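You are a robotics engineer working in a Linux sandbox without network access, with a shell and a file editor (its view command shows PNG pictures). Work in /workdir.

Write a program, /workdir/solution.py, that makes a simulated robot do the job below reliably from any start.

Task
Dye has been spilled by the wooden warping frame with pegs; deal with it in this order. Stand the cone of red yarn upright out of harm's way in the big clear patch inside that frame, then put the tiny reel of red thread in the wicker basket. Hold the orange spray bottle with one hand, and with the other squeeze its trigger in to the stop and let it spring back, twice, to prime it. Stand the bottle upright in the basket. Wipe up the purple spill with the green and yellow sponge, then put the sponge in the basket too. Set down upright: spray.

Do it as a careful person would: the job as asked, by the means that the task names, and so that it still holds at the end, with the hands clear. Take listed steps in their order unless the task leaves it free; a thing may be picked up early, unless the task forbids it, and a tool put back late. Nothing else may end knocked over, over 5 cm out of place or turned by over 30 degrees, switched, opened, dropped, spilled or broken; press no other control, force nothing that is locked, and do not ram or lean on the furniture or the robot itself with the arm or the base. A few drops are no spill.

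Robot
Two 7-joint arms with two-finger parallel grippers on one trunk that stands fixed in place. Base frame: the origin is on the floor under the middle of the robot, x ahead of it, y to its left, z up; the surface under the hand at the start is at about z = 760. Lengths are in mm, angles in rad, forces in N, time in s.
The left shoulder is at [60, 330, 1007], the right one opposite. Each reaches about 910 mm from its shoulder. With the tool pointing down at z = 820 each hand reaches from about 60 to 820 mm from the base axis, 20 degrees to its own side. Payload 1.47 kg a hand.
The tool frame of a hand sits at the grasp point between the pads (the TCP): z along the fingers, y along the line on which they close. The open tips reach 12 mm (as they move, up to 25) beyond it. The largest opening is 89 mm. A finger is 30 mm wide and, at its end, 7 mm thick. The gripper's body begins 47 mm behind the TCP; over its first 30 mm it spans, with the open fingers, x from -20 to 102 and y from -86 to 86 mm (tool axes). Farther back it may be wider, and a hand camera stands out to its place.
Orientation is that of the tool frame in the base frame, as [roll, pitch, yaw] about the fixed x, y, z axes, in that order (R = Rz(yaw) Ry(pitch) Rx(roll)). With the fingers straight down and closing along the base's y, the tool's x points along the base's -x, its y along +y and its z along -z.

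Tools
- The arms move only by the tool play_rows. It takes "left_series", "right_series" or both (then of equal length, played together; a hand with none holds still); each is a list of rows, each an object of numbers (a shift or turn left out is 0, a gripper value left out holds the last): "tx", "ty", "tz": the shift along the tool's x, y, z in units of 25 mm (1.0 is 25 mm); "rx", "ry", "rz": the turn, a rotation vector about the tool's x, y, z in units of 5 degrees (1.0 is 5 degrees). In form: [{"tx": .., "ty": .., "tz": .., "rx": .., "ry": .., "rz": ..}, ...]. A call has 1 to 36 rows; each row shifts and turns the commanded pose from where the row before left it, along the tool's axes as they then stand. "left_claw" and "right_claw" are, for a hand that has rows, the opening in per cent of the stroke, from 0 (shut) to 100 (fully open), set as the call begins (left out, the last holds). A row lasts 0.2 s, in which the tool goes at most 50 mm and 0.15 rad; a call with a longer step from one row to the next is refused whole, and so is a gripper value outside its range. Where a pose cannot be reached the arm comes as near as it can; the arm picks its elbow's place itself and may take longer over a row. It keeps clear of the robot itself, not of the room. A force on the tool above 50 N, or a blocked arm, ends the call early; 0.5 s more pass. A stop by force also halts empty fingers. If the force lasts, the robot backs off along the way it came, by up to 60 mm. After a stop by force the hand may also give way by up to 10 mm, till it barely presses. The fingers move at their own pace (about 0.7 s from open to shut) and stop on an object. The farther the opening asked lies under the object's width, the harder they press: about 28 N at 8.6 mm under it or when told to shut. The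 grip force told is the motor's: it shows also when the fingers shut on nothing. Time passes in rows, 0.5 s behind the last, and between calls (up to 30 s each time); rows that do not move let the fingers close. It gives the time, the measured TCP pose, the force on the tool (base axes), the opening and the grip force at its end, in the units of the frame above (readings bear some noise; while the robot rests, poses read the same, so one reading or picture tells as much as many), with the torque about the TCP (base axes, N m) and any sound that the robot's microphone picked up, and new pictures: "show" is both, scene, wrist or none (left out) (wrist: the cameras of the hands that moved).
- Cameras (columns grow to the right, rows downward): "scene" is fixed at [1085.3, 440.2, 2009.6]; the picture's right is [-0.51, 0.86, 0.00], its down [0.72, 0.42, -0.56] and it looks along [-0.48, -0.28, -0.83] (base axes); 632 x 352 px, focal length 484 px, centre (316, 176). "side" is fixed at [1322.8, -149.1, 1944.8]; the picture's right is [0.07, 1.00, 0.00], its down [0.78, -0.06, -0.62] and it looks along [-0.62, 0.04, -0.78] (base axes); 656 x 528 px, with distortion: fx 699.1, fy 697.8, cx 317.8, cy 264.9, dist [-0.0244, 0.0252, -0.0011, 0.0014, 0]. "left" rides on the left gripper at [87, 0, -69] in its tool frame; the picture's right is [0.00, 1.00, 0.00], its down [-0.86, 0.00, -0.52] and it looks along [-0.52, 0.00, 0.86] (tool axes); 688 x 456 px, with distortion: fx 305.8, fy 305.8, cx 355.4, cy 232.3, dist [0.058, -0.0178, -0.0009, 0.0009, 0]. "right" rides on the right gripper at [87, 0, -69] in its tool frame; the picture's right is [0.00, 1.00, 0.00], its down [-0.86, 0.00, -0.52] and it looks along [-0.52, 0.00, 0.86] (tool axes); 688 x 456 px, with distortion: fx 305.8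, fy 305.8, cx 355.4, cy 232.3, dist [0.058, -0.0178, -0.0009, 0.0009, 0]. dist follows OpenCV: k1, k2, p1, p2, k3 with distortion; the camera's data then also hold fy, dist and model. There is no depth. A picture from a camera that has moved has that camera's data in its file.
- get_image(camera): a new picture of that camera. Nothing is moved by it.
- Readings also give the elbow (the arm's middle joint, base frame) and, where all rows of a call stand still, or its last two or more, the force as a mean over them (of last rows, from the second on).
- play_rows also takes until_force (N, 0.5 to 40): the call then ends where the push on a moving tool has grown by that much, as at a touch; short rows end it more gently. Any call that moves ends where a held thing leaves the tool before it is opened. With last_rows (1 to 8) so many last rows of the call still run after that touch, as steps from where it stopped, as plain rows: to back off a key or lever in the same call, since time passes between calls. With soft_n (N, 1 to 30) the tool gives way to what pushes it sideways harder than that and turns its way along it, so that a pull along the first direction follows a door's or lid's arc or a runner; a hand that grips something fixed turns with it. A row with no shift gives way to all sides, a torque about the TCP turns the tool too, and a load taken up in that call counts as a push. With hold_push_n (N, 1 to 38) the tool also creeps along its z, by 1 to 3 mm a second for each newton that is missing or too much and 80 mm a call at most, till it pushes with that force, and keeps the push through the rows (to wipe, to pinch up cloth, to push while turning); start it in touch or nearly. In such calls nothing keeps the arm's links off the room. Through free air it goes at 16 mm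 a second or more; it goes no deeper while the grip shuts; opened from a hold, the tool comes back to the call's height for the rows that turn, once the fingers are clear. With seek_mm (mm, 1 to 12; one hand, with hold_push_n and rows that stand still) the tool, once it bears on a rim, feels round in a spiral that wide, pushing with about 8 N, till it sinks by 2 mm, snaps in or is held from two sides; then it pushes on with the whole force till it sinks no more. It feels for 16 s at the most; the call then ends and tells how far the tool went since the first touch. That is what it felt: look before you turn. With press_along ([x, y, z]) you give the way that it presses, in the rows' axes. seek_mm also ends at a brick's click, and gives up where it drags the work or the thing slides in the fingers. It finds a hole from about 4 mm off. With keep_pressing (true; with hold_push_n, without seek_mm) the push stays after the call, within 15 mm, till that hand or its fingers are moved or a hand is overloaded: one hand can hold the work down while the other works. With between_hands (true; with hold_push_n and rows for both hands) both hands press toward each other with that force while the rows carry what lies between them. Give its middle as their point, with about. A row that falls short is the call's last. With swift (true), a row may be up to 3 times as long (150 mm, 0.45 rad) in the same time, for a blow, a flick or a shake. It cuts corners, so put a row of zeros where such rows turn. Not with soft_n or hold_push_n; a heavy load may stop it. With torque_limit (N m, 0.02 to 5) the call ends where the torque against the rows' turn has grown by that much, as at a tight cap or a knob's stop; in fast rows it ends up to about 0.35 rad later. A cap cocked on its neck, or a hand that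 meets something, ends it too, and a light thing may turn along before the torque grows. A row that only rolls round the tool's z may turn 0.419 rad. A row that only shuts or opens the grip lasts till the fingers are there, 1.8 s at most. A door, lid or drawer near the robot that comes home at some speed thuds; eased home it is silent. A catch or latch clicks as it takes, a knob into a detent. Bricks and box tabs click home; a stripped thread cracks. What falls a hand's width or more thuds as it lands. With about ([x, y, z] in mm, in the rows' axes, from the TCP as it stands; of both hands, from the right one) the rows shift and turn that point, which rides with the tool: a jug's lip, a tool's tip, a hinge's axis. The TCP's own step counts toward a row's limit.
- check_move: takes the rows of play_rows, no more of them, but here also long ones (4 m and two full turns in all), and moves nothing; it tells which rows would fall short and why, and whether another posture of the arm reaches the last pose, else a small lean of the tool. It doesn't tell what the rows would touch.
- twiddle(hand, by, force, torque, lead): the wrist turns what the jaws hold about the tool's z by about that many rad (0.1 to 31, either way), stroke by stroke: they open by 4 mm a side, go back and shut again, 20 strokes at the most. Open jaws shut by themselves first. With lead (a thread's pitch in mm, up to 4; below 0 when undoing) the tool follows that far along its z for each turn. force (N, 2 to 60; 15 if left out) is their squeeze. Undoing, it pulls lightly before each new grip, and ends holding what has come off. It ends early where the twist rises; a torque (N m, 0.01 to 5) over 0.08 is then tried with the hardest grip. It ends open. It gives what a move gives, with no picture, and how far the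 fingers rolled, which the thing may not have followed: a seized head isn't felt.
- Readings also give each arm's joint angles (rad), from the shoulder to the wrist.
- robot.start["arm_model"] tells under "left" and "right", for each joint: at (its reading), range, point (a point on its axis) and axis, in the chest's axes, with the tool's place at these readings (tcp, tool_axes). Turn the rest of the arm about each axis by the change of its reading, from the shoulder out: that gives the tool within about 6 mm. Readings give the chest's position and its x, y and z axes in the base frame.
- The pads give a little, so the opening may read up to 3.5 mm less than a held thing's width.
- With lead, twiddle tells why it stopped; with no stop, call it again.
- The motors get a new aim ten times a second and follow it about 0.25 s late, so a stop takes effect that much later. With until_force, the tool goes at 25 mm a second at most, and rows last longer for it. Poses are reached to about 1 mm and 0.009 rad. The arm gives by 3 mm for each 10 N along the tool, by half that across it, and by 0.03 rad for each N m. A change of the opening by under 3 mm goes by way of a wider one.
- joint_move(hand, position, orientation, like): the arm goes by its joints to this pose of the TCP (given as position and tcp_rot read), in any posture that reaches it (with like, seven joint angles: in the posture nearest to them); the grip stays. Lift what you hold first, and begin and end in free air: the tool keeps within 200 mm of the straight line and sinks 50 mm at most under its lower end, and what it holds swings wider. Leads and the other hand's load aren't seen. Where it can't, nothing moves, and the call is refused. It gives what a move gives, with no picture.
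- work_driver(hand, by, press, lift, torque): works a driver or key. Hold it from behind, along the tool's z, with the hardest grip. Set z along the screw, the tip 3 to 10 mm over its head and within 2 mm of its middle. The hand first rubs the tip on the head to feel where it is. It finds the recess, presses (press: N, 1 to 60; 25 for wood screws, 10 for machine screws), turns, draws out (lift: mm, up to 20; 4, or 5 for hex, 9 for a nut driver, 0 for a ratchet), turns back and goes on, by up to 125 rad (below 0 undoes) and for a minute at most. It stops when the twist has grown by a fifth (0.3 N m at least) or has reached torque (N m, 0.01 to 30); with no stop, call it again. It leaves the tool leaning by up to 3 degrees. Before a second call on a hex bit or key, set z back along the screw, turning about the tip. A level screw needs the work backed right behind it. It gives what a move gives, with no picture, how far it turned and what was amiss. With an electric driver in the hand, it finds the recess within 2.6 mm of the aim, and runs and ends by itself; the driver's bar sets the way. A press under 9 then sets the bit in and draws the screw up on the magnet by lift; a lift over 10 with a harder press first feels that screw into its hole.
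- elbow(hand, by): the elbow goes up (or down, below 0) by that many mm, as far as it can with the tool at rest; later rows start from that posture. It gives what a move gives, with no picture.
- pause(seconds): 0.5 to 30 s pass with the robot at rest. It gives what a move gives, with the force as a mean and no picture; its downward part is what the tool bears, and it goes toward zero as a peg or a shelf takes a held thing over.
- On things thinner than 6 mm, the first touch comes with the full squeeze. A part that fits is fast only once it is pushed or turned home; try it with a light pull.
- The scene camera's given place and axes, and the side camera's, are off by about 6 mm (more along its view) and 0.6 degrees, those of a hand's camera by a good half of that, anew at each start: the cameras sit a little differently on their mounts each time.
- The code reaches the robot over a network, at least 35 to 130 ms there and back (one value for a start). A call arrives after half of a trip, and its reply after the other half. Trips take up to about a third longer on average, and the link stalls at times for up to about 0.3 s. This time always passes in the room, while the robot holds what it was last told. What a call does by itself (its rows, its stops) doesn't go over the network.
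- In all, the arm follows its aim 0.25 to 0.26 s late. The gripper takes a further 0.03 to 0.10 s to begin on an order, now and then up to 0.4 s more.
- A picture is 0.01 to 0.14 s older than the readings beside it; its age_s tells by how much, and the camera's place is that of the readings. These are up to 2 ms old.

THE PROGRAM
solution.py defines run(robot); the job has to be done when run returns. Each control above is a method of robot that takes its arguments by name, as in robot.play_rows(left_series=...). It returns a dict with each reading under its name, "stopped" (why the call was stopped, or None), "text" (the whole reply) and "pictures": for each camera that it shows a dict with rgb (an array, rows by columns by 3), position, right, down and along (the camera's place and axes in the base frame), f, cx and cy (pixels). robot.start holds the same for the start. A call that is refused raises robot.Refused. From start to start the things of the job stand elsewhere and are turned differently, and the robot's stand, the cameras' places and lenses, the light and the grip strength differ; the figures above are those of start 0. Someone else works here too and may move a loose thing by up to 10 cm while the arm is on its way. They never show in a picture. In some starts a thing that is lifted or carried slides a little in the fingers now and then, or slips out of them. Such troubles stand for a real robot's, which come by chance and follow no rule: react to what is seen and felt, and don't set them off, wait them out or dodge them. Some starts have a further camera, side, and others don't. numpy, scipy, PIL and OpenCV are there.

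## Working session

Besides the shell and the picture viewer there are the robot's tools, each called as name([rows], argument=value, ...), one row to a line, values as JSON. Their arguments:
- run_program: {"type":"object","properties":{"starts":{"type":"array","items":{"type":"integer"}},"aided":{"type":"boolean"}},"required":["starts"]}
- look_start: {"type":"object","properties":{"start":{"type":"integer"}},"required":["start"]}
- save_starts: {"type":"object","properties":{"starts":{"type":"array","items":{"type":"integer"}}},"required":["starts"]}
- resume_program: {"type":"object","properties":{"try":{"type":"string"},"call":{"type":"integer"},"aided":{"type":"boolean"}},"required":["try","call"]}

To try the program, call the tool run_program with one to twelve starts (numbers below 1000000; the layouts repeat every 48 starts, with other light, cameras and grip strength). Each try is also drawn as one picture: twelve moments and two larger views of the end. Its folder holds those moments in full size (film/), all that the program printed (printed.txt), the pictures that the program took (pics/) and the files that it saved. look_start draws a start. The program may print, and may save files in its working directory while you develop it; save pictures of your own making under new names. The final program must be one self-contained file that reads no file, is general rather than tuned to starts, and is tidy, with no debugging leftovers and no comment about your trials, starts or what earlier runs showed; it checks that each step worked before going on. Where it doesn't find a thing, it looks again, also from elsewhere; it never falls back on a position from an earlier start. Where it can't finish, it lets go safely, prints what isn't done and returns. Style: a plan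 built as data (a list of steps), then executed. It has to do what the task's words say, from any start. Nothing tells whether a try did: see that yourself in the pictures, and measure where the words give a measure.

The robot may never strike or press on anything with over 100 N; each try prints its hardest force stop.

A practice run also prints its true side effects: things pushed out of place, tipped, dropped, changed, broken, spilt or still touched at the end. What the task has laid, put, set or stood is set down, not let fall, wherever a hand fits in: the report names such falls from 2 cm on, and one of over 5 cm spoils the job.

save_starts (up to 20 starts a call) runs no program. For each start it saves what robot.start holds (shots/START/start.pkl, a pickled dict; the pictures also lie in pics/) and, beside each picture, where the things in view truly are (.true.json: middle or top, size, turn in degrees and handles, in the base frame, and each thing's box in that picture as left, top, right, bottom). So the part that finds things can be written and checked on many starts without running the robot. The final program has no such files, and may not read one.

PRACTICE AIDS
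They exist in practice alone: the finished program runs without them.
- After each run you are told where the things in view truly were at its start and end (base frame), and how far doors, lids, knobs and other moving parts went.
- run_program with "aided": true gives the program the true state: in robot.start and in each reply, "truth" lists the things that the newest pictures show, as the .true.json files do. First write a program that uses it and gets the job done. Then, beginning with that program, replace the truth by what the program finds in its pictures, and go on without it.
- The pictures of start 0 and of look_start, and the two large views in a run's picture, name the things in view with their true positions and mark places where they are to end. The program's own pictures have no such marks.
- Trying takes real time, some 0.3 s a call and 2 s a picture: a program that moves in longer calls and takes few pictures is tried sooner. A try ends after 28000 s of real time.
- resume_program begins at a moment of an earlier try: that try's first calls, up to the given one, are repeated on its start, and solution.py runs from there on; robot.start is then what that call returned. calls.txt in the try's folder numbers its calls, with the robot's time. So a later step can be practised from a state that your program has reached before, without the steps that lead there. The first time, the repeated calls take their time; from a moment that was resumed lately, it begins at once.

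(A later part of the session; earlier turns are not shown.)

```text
---------------------------------------------------------------------------------------------------------------------------------------------------------------------------------------------------------------------------------------------------------------------------------------------------------------------------------------------------------------------------------------------------------------------------------------------------------------------------------------------------------------------------------------------------------------------------------------------------------------------------------------------------------------------------------------------------------------------------------------------------------------------------------------------------------------------------------------------------------------------------------------------------------------------------------------------------------------------------------------------------------------------------------------------------------------------------------------------------------------------------------------------------------------------------------------------------------------------------------------------------------------------------------------------------------------------------------------------------------------------------------------------------------------------------------------------------------------------------------------------------------------------------------------------------------------------------------------------------------------------------------------------------------------------------------------------------------------------------------------------------------------------------------------------------------------------------------------------------------------------------------------------------------------------------------------------------------------------------------------------------------------------------------------------------------------------------------------------------------------------------------------------------------------------------------------------------------------------------------------------------------------------------------------------------------------------------------------------------------------------------------------------------------------------------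--------------
#52 TEST DROP [312, -58, 929] | #55 the reel of red thread slipped out of the fingers | #107 the spray bottle slid in the fingers | #246 The job is done.

start 71: the program ran to its end; ended at 405 s after 205 calls; force stops 0; side effects: none; picture: runs/025_start71/film.png
truly, at the start (base frame, mm): small yarn cone middle [408.0, 97.0, 847.0], turned -154.0 degrees; space inside the warping board top [700.0, 120.0, 760.0], turned -90.0 degrees; thread spool middle [336.0, -34.0, 781.0], turned -161.0 degrees; wicker basket middle [354.0, 299.0, 805.0], turned -117.0 degrees; stain remover spray middle [383.0, -321.0, 872.0], turned -166.0 degrees; stain remover spray trigger middle [413.0, -314.0, 940.0], turned to -0.0 degrees (shut 0.0, open 20.0); basket top [354.0, 299.0, 768.0], turned -117.0 degrees; sponge middle [303.0, -135.0, 776.0]; taut yarn hank middle [576.0, 0.0, 813.0], turned -90.0 degrees
truly, at the end (base frame, mm): small yarn cone middle [682.0, 98.0, 847.0], turned -169.0 degrees; space inside the warping board top [700.0, 120.0, 760.0], turned -90.0 degrees; thread spool middle [405.0, 327.0, 782.0], turned 1.0 degrees; wicker basket middle [354.0, 299.0, 805.0], turned -117.0 degrees; stain remover spray middle [332.0, 347.0, 880.0], turned 17.0 degrees; stain remover spray trigger middle [303.0, 338.0, 948.0], turned to -0.0 degrees (shut 0.0, open 20.0); basket top [354.0, 299.0, 768.0], turned -117.0 degrees; sponge middle [366.0, 278.0, 784.0]; yarn scale tare button middle [544.0, 755.0, 781.0], slid to -0.0 (shut 0.0, open 2.0)
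truly, parts that move: stain remover spray trigger turns from 0 (shut) to 20 (open) degrees: -0 at the start, -0 to 20 on the way, -0 at the end; yarn scale tare button slides from 0 (shut) to 2 (open) mm: -0 at the start, -0 to -0 on the way, -0 at the end
-----------------------------------------------------------------------------------------------------------------------------------------------------------------------------------------------------------------------------------------------------------------------------------------------------------------------------------------------------------------------------------------------------------------------------------------------------------------------------------------------------------------------------------------------------------------------------------------------------------------------------------------------------------------------------------------------------------------------------------------------------------------------------------------------------------------------------------------------------------------------------------------------------------------------------------------------------------------------------------------------------------------------------------------------------------------------------------------------------------------------------------------------------------------------------------------------------------------------------------------------------------------------------------------------------------------------------------------------------------------------------------------------------------------------------------------------------------------------------------------------------------------------------------------------------------------------------------------------------------------------------------------------------------------------------------------------------------------------------------------------------------------------------------------------------------------------------------------------------------------------------------------------------------------------------------------------------------------------------------------------------------------------------------------------------------------------------------------------------------------------------------------------------------------------------------------------------------------------------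--------------------------------------------------------------------------------------------------------------------------------------------------------------------------------------------------------------------------------------------------------
#52 TEST DROP [365, 205, 926] | #55 the reel of red thread slipped out of the fingers | #205 The job is done.
```

```bash
cd /workdir; ls; wc -l src/*; cat dev/build.sh; ls runs | tail -15
```

```text
dev
pics
runs
shots
solution.py
src
start0
   77 src/a_head.py
  170 src/b_shapes.py
  208 src/c_vision.py
   69 src/d_body.py
  102 src/e_find.py
  217 src/f_arm.py
  227 src/g_room.py
  349 src/h_carry.py
  257 src/i_steps.py
   73 src/j_plan.py
 1749 total
#!/bin/bash
cd /workdir/src; cat [a-y]_*.py > /workdir/dev/sol.py
if [ "$1" = debug ]; then cat /workdir/dev/sol.py /workdir/dev/debug.py > /workdir/solution.py; fi
if [ "$1" = final ]; then cp /workdir/dev/sol.py /workdir/solution.py; fi
if [ "$1" = drops ]; then cat /workdir/dev/sol.py /workdir/dev/debug.py /workdir/dev/drops.py > /workdir/solution.py; fi
024_start55
024_start56
024_start57
025_start60
025_start61
025_start62
025_start63
025_start64
025_start65
025_start66
025_start67
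025_start68
025_start69
025_start70
025_start71
```

```bash
cd /workdir; cat src/a_head.py src/b_shapes.py src/c_vision.py
```

```text
"""Deal with a dye spill beside a warping frame, with two arms.

The job is the list PLAN at the end of this file. Things are found by fitting their shapes to the
colours in the scene and hand pictures. Grips and paths are chosen by their clearance to those
shapes. Every step is repeated until the pictures and readings show that it has worked.

Lengths are in mm and angles in degrees. A pose is a 4 x 4 matrix in the base frame.
"""
from contextlib import suppress
from copy import copy
from dataclasses import dataclass
from functools import lru_cache, partial, reduce
from itertools import islice, product, takewhile

import cv2
import numpy as np
from scipy.spatial import ConvexHull
from scipy.spatial.transform import Rotation

TABLE = 760.0
CELL = 2.0  # the spacing of grids
X, Y, Z = np.eye(3)
SIDES = {"left": 1, "right": -1}


# ---------------------------------------------------------------------------------------- geometry

def pose(position=(0, 0, 0), axes=np.eye(3)):
    matrix = np.eye(4)
    matrix[:3, :3], matrix[:3, 3] = axes, position
    return matrix


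def turn(axis, degrees):
    """The rotation matrix about a unit axis."""
    return cv2.Rodrigues(np.radians(degrees) * np.asarray(axis, float))[0]


def shifted(at, by):
    return pose(at[:3, 3] + by, at[:3, :3])


def placed(at, points):
    return points @ at[:3, :3].T + at[:3, 3]


def inverse(at):
    return pose(-at[:3, :3].T @ at[:3, 3], at[:3, :3].T)


def unit(vector):
    return np.asarray(vector, float) / max(np.linalg.norm(vector), 1e-9)


def distance(a, b):
    return float(np.linalg.norm(a[:3, 3] - b[:3, 3]))


def angle(a, b):
    """The angle between the orientations of two poses."""
    return float(np.degrees(np.arccos(np.clip((np.sum(a[:3, :3] * b[:3, :3]) - 1) / 2, -1, 1))))


def slant(direction):
    """The angle between a unit direction and straight up."""
    return float(np.degrees(np.arccos(np.clip(direction[2], -1, 1))))


def wrapped(degrees):
    return (degrees + 180) % 360 - 180


def tool_pose(position, heading, tilt):
    """A hand with its camera toward `heading` and its fingers tilted toward there as well."""
    return pose(position, turn(Z, heading) @ turn(Y, -tilt) @ np.diag([1.0, -1.0, -1.0]))


# ------------------------------------------------------------------------------------------ shapes

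def ring(z, radius, depth=None, at=(0, 0), count=16):
    around = np.linspace(0, 2 * np.pi, count, endpoint=False)
    return np.c_[at[0] + radius * np.cos(around), at[1] + (depth or radius) * np.sin(around),
                 np.full(count, z)]


def box(xs, ys, zs):
    return np.array(list(product(xs, ys, zs)), float)


def slab(outline, half_width):
    """An outline of (x, z) points, widened along y."""
    return np.array([(x, y, z) for x, z in outline for y in (-half_width, half_width)], float)


def rounded(z, half_x, half_y, radius):
    """The twelve points round a rectangle with rounded corners."""
    around = np.radians([90 * corner + step for corner in range(4) for step in (0, 45, 90)])
    signs = np.repeat([(1, 1), (-1, 1), (-1, -1), (1, -1)], 3, axis=0)
    flat = signs * (half_x - radius, half_y - radius) + radius * np.c_[np.cos(around), np.sin(around)]
    return np.c_[flat, np.full(12, z)]


class Part:
    """A convex piece of one colour."""

    def __init__(self, colour, *points):
        self.colour = colour
        self.corners = np.vstack(points)
        self.middle = (self.corners.min(0) + self.corners.max(0)) / 2
        self.half = (self.corners.max(0) - self.corners.min(0)) / 2
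        self.hull = ConvexHull(self.corners)
        bounds = [np.c_[side * np.eye(3), -side * self.middle - self.half] for side in (1, -1)]
        self.planes = np.unique(np.vstack([self.hull.equations, *bounds]).round(3), axis=0)

    def may_hide(self, points, eye):
        """Whether no face has both the eye and all the points before it."""
        before = self.planes[:, :3] @ np.vstack([eye, points]).T + self.planes[:, 3:]
        return not ((before[:, 0] > 0) & (before[:, 1:].min(1) > -6)).any()

    def surface(self, spacing):
        """Points spread over the faces, about `spacing` apart, the corners among them."""
        points = [self.corners]
        for a, b, c in self.corners[self.hull.simplices]:
            steps = int(2 * max(map(np.linalg.norm, (a - b, b - c, c - a))) / spacing) + 1
            u, v = np.nonzero(np.add.outer(np.arange(steps + 1), np.arange(steps + 1)) <= steps)
            points.append(a + np.outer(u, b - a) / steps + np.outer(v, c - a) / steps)
        points = np.vstack(points)
        return points[np.unique(np.round(points / spacing), axis=0, return_index=True)[1]]


@dataclass(frozen=True)
class Grip:
    """Where the pads can take a thing, in its own frame."""
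    point: tuple
    across: tuple           # the line on which the fingers close
    back: float             # how far the TCP stays short of the point
    width: float            # the opening that is read while the thing is held
    opening: float          # the opening to come with
    loose: float            # the opening to go with
    squeeze: float = 0.0    # the opening to ask for
    sideways: bool = False  # the fingers must come and go square to the thing's axis
    along: tuple = (0, 0, -1)         # where the fingers point, before they lean about the closing line
    leans: tuple = range(0, 360, 10)
    cost: float = 0.0


class Shape:
    """A kind of thing. Its frame has its origin under its middle, with z up when it stands."""

    def __init__(self, name, parts, key, rests=(np.eye(3),), alike=(0,), period=360, grips=(), halo=()):
        self.name, self.parts, self.grips = name, parts, grips
        self.halo = halo      # where it should have a darker surround
        self.key = key        # the colour to search for
        self.rests = rests    # the ways in which it can lie on a floor
        self.period = period  # the turn on the floor after which it looks the same
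        self.alike = np.array([pose(axes=turn(Z, degrees)) for degrees in alike])  # the same, about its axis
        self.obstacles = tuple(part for part in parts if part.corners[:, 2].max() > BASKET_FLOOR)
        self.corners = np.vstack([part.corners for part in parts])
        self.middle = (self.corners.min(0) + self.corners.max(0)) / 2
        self.radius = np.linalg.norm(self.corners - self.middle, axis=1).max()

    def resting(self, xy, heading, rest=np.eye(3), floor=TABLE):
        """Its pose when it rests on a floor with its middle over `xy`."""
        axes = turn(Z, heading) @ rest
        return pose([*(xy[:2] - (axes @ self.middle)[:2]), floor - (self.corners @ axes[2]).min()], axes)

    def spins(self, axes):
        """Whether it is round and stands on its end."""
        return len(self.alike) == len(ROUND) and abs(axes[2, 2]) > 0.99

    def leans(self, at):
        """Whether it lies in none of the ways in which it can on a floor."""
        if len(self.alike) == len(ROUND):
            return min(abs(slant(at[:3, 2]) - slant(rest[:, 2])) for rest in self.rests) > 1
        return max(at[2, :3] @ rest[2] for rest in self.rests) < np.cos(np.radians(1))

    def centre(self, at):
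        return placed(at, self.middle)

    def heights(self, at):
        return placed(at, self.corners)[:, 2]


def basket_parts():
    rings = [rounded(0, 77, 77, 20), rounded(8, 72, 72, 15), rounded(89, 80, 80, 17), rounded(85, 93, 93, 28)]
    spans = [(3 * corner + a, 3 * corner + b) for corner in range(4) for a, b in ((0, 2), (2, 3))]
    walls = [Part("wicker", *[r[np.arange(a, b + 1) % 12] for r in rings]) for a, b in spans]
    return walls + [Part("wicker", rings[0], rounded(BASKET_FLOOR, 77, 77, 20))]


def frame_parts():
    """Seen from the middle of the rail that bears the hank, with x into the frame."""
    parts = [Part("wood", box((x - 20, x + 20), (-295, 295), (0, 26))) for x in (0, FRAME_DEPTH)]
    parts.append(Part("hank", box((-23, 23), (-270, 270), (30, 76))))
    pegs = [(0, y, 76, 143) for y in (-122, 0, 122)]
    for y in (-248, 248):
        parts.append(Part("wood", box((-45, FRAME_DEPTH + 40), (y - 20, y + 20), (26, 50))))
        pegs += [(0, y, 76, 162)] + [(x, y, 50, 162) for x in (83, 170, 257, 344)]
    return parts + [Part("wood", ring(low, 8, at=(x, y), count=6), ring(high, 8, at=(x, y), count=6))
                    for x, y, low, high in pegs]


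ROUND = range(0, 360, 15)
BASKET_FLOOR = 8.0
FRAME_DEPTH = 450.0
FRAME_INSIDE = ((23, FRAME_DEPTH - 20), (-228, 228))

CONE = Shape("cone of red yarn",
             [Part("red", ring(0, 41), ring(169, 29.5)), Part("core", ring(169, 16), ring(174, 16))],
             key="red", rests=(np.eye(3), turn(Y, 93.9)), alike=ROUND,
             grips=[Grip((0, 0, 145), (0, 1, 0), 5, 65, 89, 89)])
REEL = Shape("reel of red thread",
             [Part("flange", ring(0, 14), ring(4, 14)), Part("crimson", ring(4, 12.5), ring(39, 12.5)),
              Part("flange", ring(39, 14), ring(43, 14))],
             halo=[Part("halo", ring(z - 6, 19), ring(z + 6, 19)) for z in (2, 41)],
             key="crimson", rests=(np.eye(3), turn(Y, 90)), alike=ROUND, period=180,
             grips=[Grip((0, 0, 32), (0, 1, 0), 15, 26, 60, 40, leans=range(-40, 41, 10))]
             + [Grip((0, 0, 21.5), (0, 1, 0), 16.5 + abs(lean - 90) / 5, 26, opening, 40, leans=(lean, -lean), cost=cost)
                for lean in range(50, 131, 10) for opening, cost in ((60, 5), (42, 40))]
             + [Grip((0, aside, 21.5), (0, 0, end), back, 42, 68, 56, along=(1, 0, 0), leans=(0,), cost=25 + abs(aside))
                for aside in (0, -7, 7) for end in (1, -1) for back in (15, 22)])
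BOTTLE = Shape("spray bottle",
               [Part("label", ring(0, 38, 23), ring(8, 40, 25), ring(66, 40, 26)),
                Part("orange", ring(66, 40, 26), ring(84, 39, 25), ring(105, 29.5, 20.5), ring(136, 13.5)),
                Part("orange", ring(136, 13.5), ring(161, 13.3)),
                Part("amber", ring(161, 16), ring(181, 16)),
                Part("amber", ring(181, 10), ring(194, 10)),
                Part("white", slab([(-34, 200), (-30, 218), (-22, 222), (45, 225), (45, 202), (10, 194),
                                    (-18, 193)], 12)),
                Part("white", slab([(-40, 184), (-34, 200), (-18, 193), (-34, 181)], 11)),
                Part("amber", box((45, 59), (-8, 8), (206, 222))),
                Part("amber", slab([(33, 200), (42, 200), (47, 174), (39, 174)], 7)),
                Part("amber", slab([(39, 174), (47, 174), (44, 155), (39, 155)], 7))],
               key="orange", rests=(np.eye(3), turn(X, 95), turn(X, -95)),
               grips=[Grip((0, 0, 208), (0, side, 0), 7, 24, 70, 55) for side in (1, -1)]
               + [Grip((0, 0, 150), (side, 0, 0), 17, 31, 45, 45, sideways=True, cost=30) for side in (1, -1)])
SPONGE = Shape("sponge",
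               [Part("yellow", rounded(0, 45, 30, 6), rounded(22, 45, 30, 6)),
                Part("green", rounded(22, 45, 30, 6), rounded(32, 45, 30, 6))],
               key="green", rests=(np.eye(3), turn(X, 180), turn(X, 90), turn(X, -90)), alike=(0, 180),
               period=180,
               grips=[Grip((x, 0, 16), (0, 1, 0), back, 39, 84, 74, squeeze=36, cost=abs(x) / 5 + back / 3 - 5)
                      for x in (-15, 0, 15) for back in (16, 25)])
BASKET = Shape("wicker basket", basket_parts(), key="wicker", period=90)
FRAME = Shape("warping frame", frame_parts(), key="wood")


# ------------------------------------------------------------------------------------------ vision

# Each colour after white balance, as (hues in degrees, saturations, least brightness), in shade and in light.
COLOURS = {
    "red": [((6.5, 17), (0.5, 1.1), 0.09)],
    "crimson": [((-16, 6.5), (0.42, 1.1), 0.09)],
    "orange": [((18, 31), (0.66, 1.1), 0.09), ((18, 36), (0.74, 1.1), 0.6)],
    "amber": [((24, 49), (0.55, 1.1), 0.09), ((33, 62), (0.24, 1.1), 0.88)],
    "wicker": [((27.5, 44), (0.25, 0.78), 0.09)],
    "wood": [((27, 46), (0.4, 1.1), 0.09)],
    "yellow": [((42, 65), (0.33, 1.1), 0.09)],
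    "green": [((112, 158), (0.26, 0.8), 0.09)],
    "purple": [((-88, -28), (0.2, 1.1), 0.09)],
}
PALE = ("white", "hank", "flange", "halo")
MIXED = {"label": "orange", "core": "red"}  # partly of that colour, partly white or black


def within(values, span, soft):
    return np.clip(np.minimum(values - span[0], span[1] - values) / soft + 0.5, 0, 1)


class View:
    """A picture, straightened and white-balanced, with the camera that took it."""

    def __init__(self, picture, near):
        self.near = near
        self.origin = np.array(picture["position"], float)
        self.axes = np.array([picture["right"], picture["down"], picture["along"]], float)
        self.focal = np.array([picture["f"], picture.get("fy", picture["f"])], float)
        self.centre = np.array([picture["cx"], picture["cy"]], float)
        rgb = picture["rgb"].astype(np.float32)
        self.size = np.array(rgb.shape[1::-1])
        self.open = np.ones(rgb.shape[:2], np.float32)
        if picture.get("dist") is not None:
            lens = np.array([[self.focal[0], 0, self.centre[0]], [0, self.focal[1], self.centre[1]], Z])
            rgb, self.open = (cv2.undistort(a, lens, np.array(picture["dist"], float)) for a in (rgb, self.open))
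        rgb = cv2.GaussianBlur(rgb, (0, 0), 0.9 if near else 0.6) + 2
        logs = np.log(rgb[::4, ::4].reshape(-1, 3))
        tints = logs - logs.mean(1, keepdims=True)
        grey = (np.abs(tints).max(1) < 0.2) & (logs.mean(1) > np.log(35)) & (logs.max(1) < np.log(250))
        if grey.sum() > 200:
            rgb /= np.exp(np.median(tints[grey], axis=0))
        hue, self.saturation, self.value = cv2.split(cv2.cvtColor(rgb / 255, cv2.COLOR_RGB2HSV))
        self.hue = (hue + 90) % 360 - 90
        self.matches, self.evidences = {}, {}

    def project(self, points):
        """Pixels and depths of points."""
        seen = (points - self.origin) @ self.axes.T
        return self.centre + self.focal * seen[..., :2] / np.maximum(seen[..., 2:], 1.0), seen[..., 2]

    def on_level(self, pixels, height):
        """Where the rays through pixels meet a level plane."""
        flat = (np.atleast_2d(pixels) - self.centre) / self.focal
        rays = np.c_[flat, np.ones(len(flat))] @ self.axes
        return self.origin + rays * ((height - self.origin[2]) / np.minimum(rays[:, 2:], -0.02))

    def sample(self, image, points):
        """An image's values at a grid of points in the room; nought where they are out of sight."""
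        pixels, depth = self.project(points)
        pixels[depth < 20] = -10
        return cv2.remap(image, pixels.astype(np.float32), None, cv2.INTER_LINEAR)

    def outlines(self, parts, at):
        """The parts that lie in front of the camera with their outlines, the farthest first."""
        eye = placed(inverse(at), self.origin)
        found = []
        for part in sorted(parts, key=lambda p: -np.sum(np.maximum(np.abs(eye - p.middle) - p.half, 0) ** 2)):
            pixels, depth = self.project(placed(at, part.corners))
            if depth.min() > 8:
                found.append((part, cv2.convexHull(pixels.astype(np.float32))[:, 0]))
        return found

    def without(self, bodies, margin):
        """This view with nothing to tell where some (parts, pose) pairs lie, or within `margin` pixels."""
        mask = np.zeros(self.open.shape, np.uint8)
        for parts, at in bodies:
            for _, outline in self.outlines(parts, at):
                cv2.fillConvexPoly(mask, outline.round().astype(np.int32), 1)
        view = copy(self)
        view.open = self.open * (1 - cv2.dilate(mask, np.ones((2 * margin + 1,) * 2, np.uint8)))
        return view

    def match(self, colour):
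        """How well each pixel has a colour, from 0 to 1."""
        if colour not in self.matches:
            if colour in PALE:
                match = within(self.saturation, (-1, 0.2), 0.08) * within(self.value, (0.56, 9), 0.2)
            else:
                match = np.max([within(self.hue, hues, 3) * within(self.saturation, saturations, 0.12)
                                * within(self.value, (least, 9), 0.05)
                                for hues, saturations, least in COLOURS[MIXED.get(colour, colour)]], axis=0)
            if colour == "wicker":  # the floor may be as brown, but is smooth
                match = match * within(self.roughness(), (0.035, 9), 0.02)
            self.matches[colour] = match
        return self.matches[colour]

    def roughness(self):
        blur = partial(cv2.GaussianBlur, ksize=(0, 0), sigmaX=4 if self.near else 2)
        return blur(np.abs(self.value / blur(self.value) - 1))

    def evidence(self, colour):
        """How much each pixel speaks for or against a part of this colour lying there."""
        if colour not in self.evidences:
            match = self.match(colour)
            other_thing = np.maximum(within(self.saturation, (0.3, 9), 0.1), self.match("white"))
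            against = (1 - match) * (1 - 0.6 * other_thing)
            if colour in MIXED:
                against *= (1 - self.match("white")) * (colour != "core")
            self.evidences[colour] = (0.5 if colour in PALE else 1.0) * (-match if colour == "halo" else match - against)
        return self.evidences[colour]

    def patches(self, shape, at):
        """For each colour of a thing: the window that it covers, and its mask in that window."""
        outlines = self.outlines(shape.halo, at) + self.outlines(shape.parts, at)
        if not outlines:
            return []
        pixels = np.vstack([outline for _, outline in outlines])
        low = np.clip(pixels.min(0), 0, self.size).astype(int)
        high = np.clip(pixels.max(0) + 2, 0, self.size).astype(int)
        if (high - low < 2).any():
            return []
        colours = sorted({part.colour for part, _ in outlines})
        labels = np.zeros((high - low)[::-1], np.uint8)
        for part, outline in outlines:
            cv2.fillConvexPoly(labels, ((outline - low) * 16).astype(np.int32),
                               colours.index(part.colour) + 1, shift=4)
        window = np.s_[low[1]:high[1], low[0]:high[0]]
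        return [(colour, window, labels == index + 1) for index, colour in enumerate(colours)]

    def score(self, shape, at):
        return sum(float(self.evidence(colour)[window][mask] @ self.open[window][mask])
                   for colour, window, mask in self.patches(shape, at))

    def agreement(self, shape, at):
        """The share of a thing's pixels that look right (white counts for less), and the share in sight."""
        coloured, white = np.array([0.0, 3.0]), np.zeros(2)  # matching and all pixels
        for colour, window, mask in self.patches(shape, at):
            counts = np.array([self.match(colour)[window][mask] @ self.open[window][mask],
                               self.open[window][mask].sum()])
            if colour == "halo":
                coloured[0] -= counts[0]
            elif colour == "white":
                white += counts / 4
            elif colour in (*COLOURS, "flange"):
                coloured += counts
        right = np.divide(*coloured)
        right = float(np.clip(np.divide(*coloured + white), right, right + 0.3))
        pixels, depth = self.project(placed(at, shape.corners))
        inside = (depth > 8) & (pixels >= 0).all(1) & (pixels < self.size - 1).all(1)
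        columns, rows = pixels[inside].astype(int).T
        return right, float(self.open[rows, columns].sum()) / len(pixels)

    def blobs(self, colour, least):
        """The middles of the largest patches of a colour."""
        mask = (self.match(colour) * self.open > 0.5).astype(np.uint8)
        _, _, stats, middles = cv2.connectedComponentsWithStats(mask)
        order = np.argsort(-stats[1:, cv2.CC_STAT_AREA])[:8] + 1
        return [middles[index] for index in order if stats[index, cv2.CC_STAT_AREA] >= least]


def climb(score, count, step, finest):
    """Maximise a function of `count` offsets by a pattern search; give the offsets and the score."""
    best = np.zeros(count)
    top = score(best)
    while step >= finest:
        start = best
        for direction in np.eye(count):
            for trial in (best + step * direction, best - step * direction):
                value = score(trial)
                if value > top:
                    best, top = trial, value
                    break
        if best is start:
            step /= 2
            continue
        while (value := score(2 * best - start)) > top:
            start, best, top = best, 2 * best - start, value
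    return best, top


def fit(shape, at, views, shifts=(X, Y), turns=(Z,), pivot=None, step=8.0, finest=0.5):
    """Move a thing along and about the given axes to where it fits the views best."""
    pivot = shape.centre(at) if pivot is None else pivot
    shifts, turns = np.reshape(shifts, (-1, 3)), np.reshape(turns, (-1, 3))

    def moved(offsets):
        axes = cv2.Rodrigues(offsets[len(shifts):] @ turns / min(shape.radius, 200))[0]
        return pose(pivot - axes @ pivot + offsets[:len(shifts)] @ shifts, axes) @ at

    offsets, top = climb(lambda o: sum(view.score(shape, moved(o)) for view in views),
                         len(shifts) + len(turns), step, finest)
    return moved(offsets), top


def view_range(shape, at, views):
    """How far a thing at this pose is from the nearest camera that has it in sight."""
    return min((np.linalg.norm(view.origin - at[:3, 3]) for view in views if view.agreement(shape, at)[1] > 0.3),
               default=np.inf)


def quality(shape, at, views):
    """How well a thing at this pose agrees with the view that shows it best, from 0 to 1."""
    return max((right * min(1.0, shown / 0.5) for right, shown in (v.agreement(shape, at) for v in views)),
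               default=0.0)
```

```bash
cd /workdir; cat src/d_body.py src/e_find.py src/f_arm.py
```

```text
# --------------------------------------------------------------------------------- the robot's body

WRIST_BEHIND, WRIST_ASIDE, ARM_LENGTH = 247.0, 76.0, 649.0
CAMERA = np.array([87.0, 0.0, -69.0])
FAR = 30.0  # a gap that is wide enough for anything


def finger_reach(opening):
    """How far the fingertips stand out beyond the TCP."""
    return float(np.interp(opening, (24, 55, 89), (24.5, 21, 12)))


@lru_cache
def hand_parts(opening):
    """The gripper and its camera, in the tool frame."""
    pad, tip = opening / 2, finger_reach(opening)
    knuckle = (np.interp(opening, (24, 55, 89), (62, 74, 87)), -np.interp(opening, (24, 55, 89), (43, 53, 68)))
    finger = [(pad, tip), (pad + 7, tip), (pad + 11, tip - 30), (pad + 12, tip - 40), (pad, tip - 40)]
    link = [(pad, tip - 40), (pad + 14, tip - 39), (pad + 33, tip - 56), knuckle, (50, -95), (15, -75)]
    parts = [Part("hand", [(x, side * y, z) for x in (-15, 15) for y, z in outline])
             for side in (1, -1) for outline in (finger, link)]
    return (
        *parts,
        Part("hand", box((-25, 25), (-30, 30), (-47,)), box((-37, 37), (-52, 52), (-85, -155))),
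        Part("hand", box((-60, -30), (-20, 20), (-84, -121))),
        Part("hand", slab([(97, -67), (110, -87), (85, -103), (36, -128), (36, -112), (72, -79)], 16)),
        Part("hand", ring(-155, 50, count=8), ring(-190, 50, count=8)))


@lru_cache
def hand_points(opening):
    return np.vstack([part.surface(7 if index < 4 else 11) for index, part in enumerate(hand_parts(opening))])


@lru_cache
def thing_points(shape):
    return np.vstack([part.surface(8) for part in shape.parts])


FOREARM = Part("arm", box((-45, 220), (-65, 65), (-187, -230)))
FOREARM_POINTS = FOREARM.surface(20)


@lru_cache(maxsize=16)
def distances(parts):
    """How far the cells of a grid lie from some parts, up to FAR; and where the grid begins."""
    corners = np.vstack([part.corners for part in parts])
    first = corners.min(0) - FAR - 2 * CELL
    field = np.full(((corners.max(0) + FAR - first) / CELL).astype(int) + 3, FAR, np.float32)
    for part in parts:
        low, high = (((part.middle + side * (part.half + FAR) - first) / CELL).astype(int) for side in (-1, 1))
        x, y, z = np.ix_(*[np.float32(start + CELL * np.arange(a, b)) for start, a, b in zip(first, low, high)])
        outside = reduce(np.maximum, (a * x + b * y + d + c * z for a, b, c, d in np.float32(part.planes)))
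        window = tuple(map(slice, low, high))
        field[window] = np.minimum(field[window], outside)
    return field, first


def clearance(points, bodies):
    """The least distance, up to FAR, from points to (parts, pose) pairs; negative inside them."""
    least = FAR
    for parts, at in bodies:
        field, first = distances(parts)
        cells = at[:3, :3].T @ points.T - (at[:3, 3] @ at[:3, :3] + first - CELL / 2)[:, None]
        cells = np.ravel_multi_index((cells / CELL).astype(int), field.shape, mode="clip")
        least = min(least, float(field.take(cells).min()))
    return least


# ---------------------------------------------------------------------------------- finding things

BENCH = ((120, 900), (-720, 470))
HAND_ROOM = 66.0  # what stands in the frame is taller than its rails, so it is given a wider berth


def on_bench(point):
    return all(low < value < high for value, (low, high) in zip(point, BENCH))


def level_grid(xs, ys, height):
    """A grid of points, one to a CELL."""
    x, y = np.meshgrid(np.arange(*xs, CELL), np.arange(*ys, CELL), indexing="ij")
    return np.dstack([x, y, np.full_like(x, height)])


def settle(shape, at, views, **steps):
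    """Fit a thing that slides and turns on its floor."""
    return fit(shape, at, views, turns=() if shape.spins(at) else (Z,), **steps)


def loosen(shape, at, views, **steps):
    """Fit a thing that may lie anyhow."""
    return fit(shape, at, views, shifts=np.eye(3), turns=at[:3, :2 if len(shape.alike) > 2 else 3].T, **steps)


def most_likely(shape, guesses, views, count):
    """The rough fits from the best few guesses."""
    guesses = sorted(guesses, key=lambda at: -sum(view.score(shape, at) for view in views))
    return [settle(shape, at, views, step=16, finest=4) for at in guesses[:count]]


def best(fits):
    return max(fits, key=lambda entry: entry[1], default=(None, 0.0))


def turned_round(at):
    """The bottle facing the other way, which only its head tells apart."""
    turned = at @ pose(axes=turn(Z, 180))
    return shifted(turned, Z * (BOTTLE.heights(at).min() - BOTTLE.heights(turned).min()))


def search(shape, views, floor_at):
    """The resting pose that fits best wherever a patch of the thing's colour lies, with its score."""
    spots = []
    for view in views:
        for pixel, rest in product(view.blobs(shape.key, shape.radius / 3), shape.rests[:2]):
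            spot = view.on_level(pixel, min(shape.centre(shape.resting(Z, 0, rest))[2], TABLE + 85))[0]
            if on_bench(spot) and all(np.linalg.norm(spot - other) > shape.radius / 4 for other in spots):
                spots.append(spot)
    fits = []
    for rest in shape.rests:
        headings = [0] if shape.spins(rest) else range(0, shape.period, 30)
        guesses = [shape.resting(spot, heading, rest, floor_at(spot)) for spot in spots for heading in headings]
        fits += most_likely(shape, guesses, views, 4)
    fits = [at for at, _ in sorted(fits, key=lambda entry: -entry[1])[:3]]
    if shape is BOTTLE:
        fits += map(turned_round, fits[:1])
    return best(settle(shape, at, views, step=4) for at in fits)


def search_leaning(shape, near, views):
    """The pose that fits best for a thing that leans on something, about where a resting pose is."""
    guesses = []
    for heading, tilt, spin, rise in product(range(0, 360, 45), (25, 55, 80), range(0, shape.period, 60), (0, 40)):
        if spin == 0 or len(shape.alike) <= 2:
            at = shape.resting(shape.centre(near), heading, turn(Y, tilt) @ turn(Z, spin), TABLE + rise)
            ray = min(views, key=lambda view: np.linalg.norm(view.origin - at[:3, 3])).origin - shape.centre(near)
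            guesses.append(shifted(at, ray * (1, 1, 0) * (shape.centre(at) - shape.centre(near))[2] / ray[2]))
    guesses = sorted(guesses, key=lambda at: -sum(view.score(shape, at) for view in views))
    rough = best(loosen(shape, at, views, step=16, finest=4) for at in [near, *guesses[:6]])[0]
    return loosen(shape, rough, views, step=4)


def search_frame(views):
    guesses = [pose((x, y, TABLE)) for x in range(450, 800, 30) for y in range(-250, 200, 40)]
    return settle(FRAME, best(most_likely(FRAME, guesses, views, 3))[0], views, step=4, finest=1)[0]


def clear_patch(frame, views):
    """The middle of the widest stretch of bare table inside the frame, and the room round it."""
    grid = placed(frame, level_grid(*FRAME_INSIDE, 0))
    bare = np.zeros(grid.shape[:2], bool)
    for view in views:  # the table glares here and there, but nothing stands where any view sees past to it
        table = view.without([(FRAME.parts, frame)], 4).open * (view.value < 0.36) * (view.saturation < 0.3)
        bare |= np.any([view.sample(table, grid + height * Z) > 0.5 for height in (0, 50, 100)], axis=0)
    free = np.uint8(cv2.GaussianBlur(np.float32(bare), (0, 0), 20 / CELL) > 0.4)
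    to_things = cv2.distanceTransform(free, cv2.DIST_L2, 5)
    to_rails = cv2.distanceTransform(np.pad(np.ones_like(free), 1), cv2.DIST_L2, 5)[1:-1, 1:-1]
    room = np.minimum(to_rails * CELL, to_things * CELL - HAND_ROOM)
    stretches = cv2.connectedComponents((room > 0.9 * room.max()).astype(np.uint8))[1]
    return grid[stretches == stretches.flat[room.argmax()]].mean(0), float(room.max())


def dye_in(views, xs, ys):
    """The points of the table within these spans that are stained."""
    grid = level_grid(xs, ys, TABLE)
    stained = np.max([view.sample(view.match("purple") * view.open, grid) for view in views], axis=0) > 0.5
    speck = cv2.getStructuringElement(cv2.MORPH_CROSS, (3, 3))
    return grid[cv2.morphologyEx(np.uint8(stained), cv2.MORPH_OPEN, speck) > 0]


# ---------------------------------------------------------------------------------------- the arms

HIGH = TABLE + 270  # at this height an empty hand passes over everything


class Trouble(Exception):
    """Something did not go as planned."""


@dataclass(frozen=True, eq=False)
class Hold:
    """A way to hold a thing."""
    shape: Shape
    grip: Grip
    tool: np.ndarray  # the tool's pose in the thing's frame

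    def way_out(self, at):
        """The direction in which the open hand leaves the thing at this pose."""
        return at[:3, :3] @ unit(self.tool[:3, 2] * (-1, -1, 0)) if self.grip.sideways else Z

    def clear_of(self, at):
        """The tool's pose from which the hand comes to the thing at this pose, and to which it draws back."""
        tool, way = at @ self.tool, self.way_out(at)
        return shifted(tool, way * (max(HIGH - tool[2, 3], 70) if way[2] > 0.7 else 70))

    def clears_floor(self, at):
        tips = placed(at @ self.tool, hand_points(round(self.grip.width)))
        return tips[:, 2].min() > self.shape.heights(at).min() + 3


@lru_cache
def holds_of(shape):
    """Each grip of a thing, at each lean about its closing line that leaves the fingers room."""
    holds = []
    for grip, lean in [(grip, lean) for grip in shape.grips for lean in grip.leans]:
        y, z = np.array(grip.across, float), turn(grip.across, lean) @ grip.along
        hold = Hold(shape, grip, pose(grip.point - grip.back * z, np.c_[np.cross(y, z), y, z]))
        way = hold.way_out(np.eye(4)) if grip.sideways else -z
        if min(clearance(placed(shifted(hold.tool, way * back), hand_points(grip.opening)),
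                         [(shape.obstacles, np.eye(4))]) for back in (0, 15, 30)) > 1.5:
            holds.append(hold)
    return holds


class Arm:
    """One arm: where it is, what it holds and how it is moved."""

    def __init__(self, room, side):
        robot = room.robot
        self.room, self.robot, self.side, self.sign = room, robot, side, SIDES[side]
        self.shoulder = np.add(robot.start["chest position"], robot.start["arm_model"][side]["point"][0])
        self.hold = None
        self.snags = 0        # how often its load could not be brought to a goal
        self.shaken = False   # whether its load has just slid or touched something
        self.clicked = False  # whether a click was heard in its latest move
        self.note(robot.start)
        self.aim = self.at

    def note(self, reading):
        axes = Rotation.from_euler("xyz", reading[f"{self.side}_tcp_rot"]).as_matrix()
        self.at = pose(reading[f"{self.side}_position"], axes)
        self.width = reading[f"{self.side}_gripper_width"]
        self.squeeze = reading[f"{self.side}_grasp_force"]
        self.elbow = np.array(reading[f"{self.side}_elbow"])

    def load_at(self):
        return self.at @ inverse(self.hold.tool)

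    def load_fits(self, views):
        """Fits of the load in which it has swung in the fingers, slid, or done both."""
        x, y, z = self.at[:3, :3].T
        return [fit(self.hold.shape, self.load_at(), views, shifts, turns, pivot=self.at[:3, 3], step=4)
                for shifts, turns in (((), (y,)), ((x, z), ()), ((x, z), (y,)))]

    def note_load(self, at):
        self.hold = Hold(self.hold.shape, self.hold.grip, inverse(at) @ self.at)

    def hand(self):
        return hand_parts(round(self.width)), self.at

    def forearm(self):
        cube = box(*[(-60, 60)] * 3)
        return [Part("arm", cube + self.elbow, cube + placed(self.at, -WRIST_BEHIND * Z))], np.eye(4)

    def points(self, tool, opening):
        """Points on the hand and the near end of the forearm, for a pose of the tool."""
        toward = tool[:3, :3].T @ (self.shoulder + 250 * Z - tool[:3, 3])
        wrist = pose(axes=turn(Z, np.degrees(np.arctan2(toward[1], toward[0]))))
        return np.vstack([placed(tool, hand_points(opening)), placed(tool @ wrist, FOREARM_POINTS)])

    def bearing(self, tools):
        """The heading from the wrist to the shoulder."""
        toward = self.shoulder - tools[..., :3, 3] + WRIST_BEHIND * tools[..., :3, 2]
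        return np.degrees(np.arctan2(toward[..., 1], toward[..., 0]))

    def twist(self, tools):
        """How far the last joint has turned the camera from facing the shoulder; it cannot pass -30."""
        heading = np.arctan2(tools[..., 1, 0] + tools[..., 0, 1], tools[..., 0, 0] - tools[..., 1, 1])
        return (self.sign * (np.degrees(heading) - self.bearing(tools)) + 30) % 360 - 30

    def stretch(self, tools):
        """The distance from the shoulder to the wrist."""
        toward = self.shoulder - tools[..., :3, 3] + WRIST_BEHIND * tools[..., :3, 2]
        along = np.sum(toward * tools[..., :3, 2], axis=-1)
        return np.hypot(along, np.sqrt(np.maximum(np.sum(toward ** 2, axis=-1) - along ** 2, 0)) - WRIST_ASIDE)

    def effort(self, tools):
        """What it costs to bring the tool to these poses; infinite where the arm cannot."""
        stretch, twist, across = self.stretch(tools), self.twist(tools), -self.sign * tools[..., 1, 3]
        cost = (np.interp(stretch, (200, 300, ARM_LENGTH - 80, ARM_LENGTH - 15), (20, 0, 0, 20))
                + np.interp(twist, (0, 90, 180, 260, 305), (25, 2, 0, 2, 25))
                + np.interp(across, (50, 270), (0, 20)))
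        return np.where((stretch < ARM_LENGTH - 15) & (twist > 0) & (twist < 305) & (across < 270), cost, np.inf)

    def strain(self, tools):
        """The same for a hand that comes down from above, and had better point down."""
        raised = tools.copy()
        raised[..., 2, 3] = np.maximum(tools[..., 2, 3] + 170, HIGH)
        tilt = np.degrees(np.arccos(np.clip(-tools[..., 2, 2], -1, 1)))
        cost = (tilt / 11) ** 2 + 80 * np.abs(tools[..., 2, 1]) - 20 * np.minimum(tools[..., 2, 0], 0)
        return np.where(tilt < 72, cost + np.maximum(self.effort(tools), self.effort(raised)), np.inf)

    def path(self, start, waypoints, stride, swing):
        """Poses along straight lines, turning the way round that the last joint can."""
        poses = [start]
        for end in waypoints:
            start, change = poses[-1], end[:3, :3] @ poses[-1][:3, :3].T
            yaw = np.degrees(np.arctan2(change[1, 0] - change[0, 1], change[0, 0] + change[1, 1]))
            needed = self.sign * (self.twist(end) - self.twist(start)) + wrapped(self.bearing(end)
                                                                               - self.bearing(start))
            if angle(start, end) > 10:
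                yaw = needed + wrapped(yaw - needed)
            tip = Rotation.from_matrix(turn(Z, -yaw) @ change).as_rotvec()
            count = int(max(distance(start, end) / stride, np.hypot(yaw, np.degrees(np.linalg.norm(tip))) / swing)) + 1
            poses += [pose(start[:3, 3] + share * (end - start)[:3, 3],
                           turn(Z, share * yaw) @ cv2.Rodrigues(share * tip)[0] @ start[:3, :3])
                      for share in np.arange(1, count + 1) / count]
        return poses

    @staticmethod
    def rows(poses):
        steps = [inverse(a) @ b for a, b in zip(poses, poses[1:])]
        values = [[*step[:3, 3] / 25, *Rotation.from_matrix(step[:3, :3]).as_rotvec(degrees=True) / 5]
                  for step in steps]
        return [dict(zip(("tx", "ty", "tz", "rx", "ry", "rz"), map(float, row))) for row in values]

    def reaches(self, waypoints):
        rows = self.rows(self.path(self.aim, waypoints, 200, 45))[:36]
        try:
            return "every row is in reach" in self.robot.check_move(**{f"{self.side}_series": rows})["text"]
        except self.robot.Refused:
            return False

    def play(self, rows, **options):
        """Play rows; tell why they were stopped, if they were."""
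        reply = self.robot.play_rows(**{f"{self.side}_series": rows}, **options)
        for arm in self.room.arms:
            arm.note(reply)
        self.clicked = "click" in reply["text"]
        if reply["stopped"] or "hold_push_n" in options:
            self.aim = self.at
        return reply["stopped"]

    def raise_elbow(self):
        if self.elbow[2] < self.shoulder[2] + 260:
            self.note(self.robot.elbow(hand=self.side, by=float(self.shoulder[2] + 285 - self.elbow[2])))
            self.aim = self.at

    def grips(self, grip):
        return self.squeeze > 2.5 and abs(self.width - grip.width) < grip.width / 4

    def check_grip(self):
        """Fail if the grip on the load has gone slack; shut the fingers again to see whether it is still there."""
        if not self.hold or self.grips(self.hold.grip):
            return
        shape, grip = self.hold.shape, self.hold.grip
        self.fingers(grip.squeeze)
        if self.grips(grip):
            self.shaken = True
            raise Trouble(f"the {shape.name} slid in the fingers")
        self.room.lose(shape, self.load_at())
        self.hold = None
        raise Trouble(f"the {shape.name} slipped out of the fingers")

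    def move(self, *waypoints, stride=None, **options):
        """Go through the waypoints. Tell whether a touch that was asked for ended the move."""
        stride = stride or (25 if self.hold else 40)
        poses = self.path(self.aim, waypoints, stride, 5.5 if self.hold else 8)
        for first in range(0, len(poses) - 1, 36):
            leg = poses[first:first + 37]
            self.aim = leg[-1]
            stopped = self.play(self.rows(leg), **options)
            self.check_grip()
            if stopped and "as was asked" in stopped:
                return True
            if stopped:
                raise Trouble(f"the {self.side} arm {stopped}")
        missed = distance(self.at, waypoints[-1]), angle(self.at, waypoints[-1])
        if missed[0] > 2.5 or missed[1] > 1:
            self.aim = self.at
        if missed[0] > 15 or missed[1] > 5:
            raise Trouble(f"the {self.side} arm fell short")
        return False

    def feel(self, target, force=6.0, stride=5):
        """Go slowly to a pose where nothing should be in the way."""
        if self.move(target, stride=stride, until_force=force):
            raise Trouble(f"the {self.side} hand touched something")

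    def fingers(self, opening):
        self.play([{"tx": 0.0}] * 2, **{f"{self.side}_claw": min(100.0, opening / 0.89)})

    def let_go(self, opening):
        self.hold = None
        self.fingers(opening)
```

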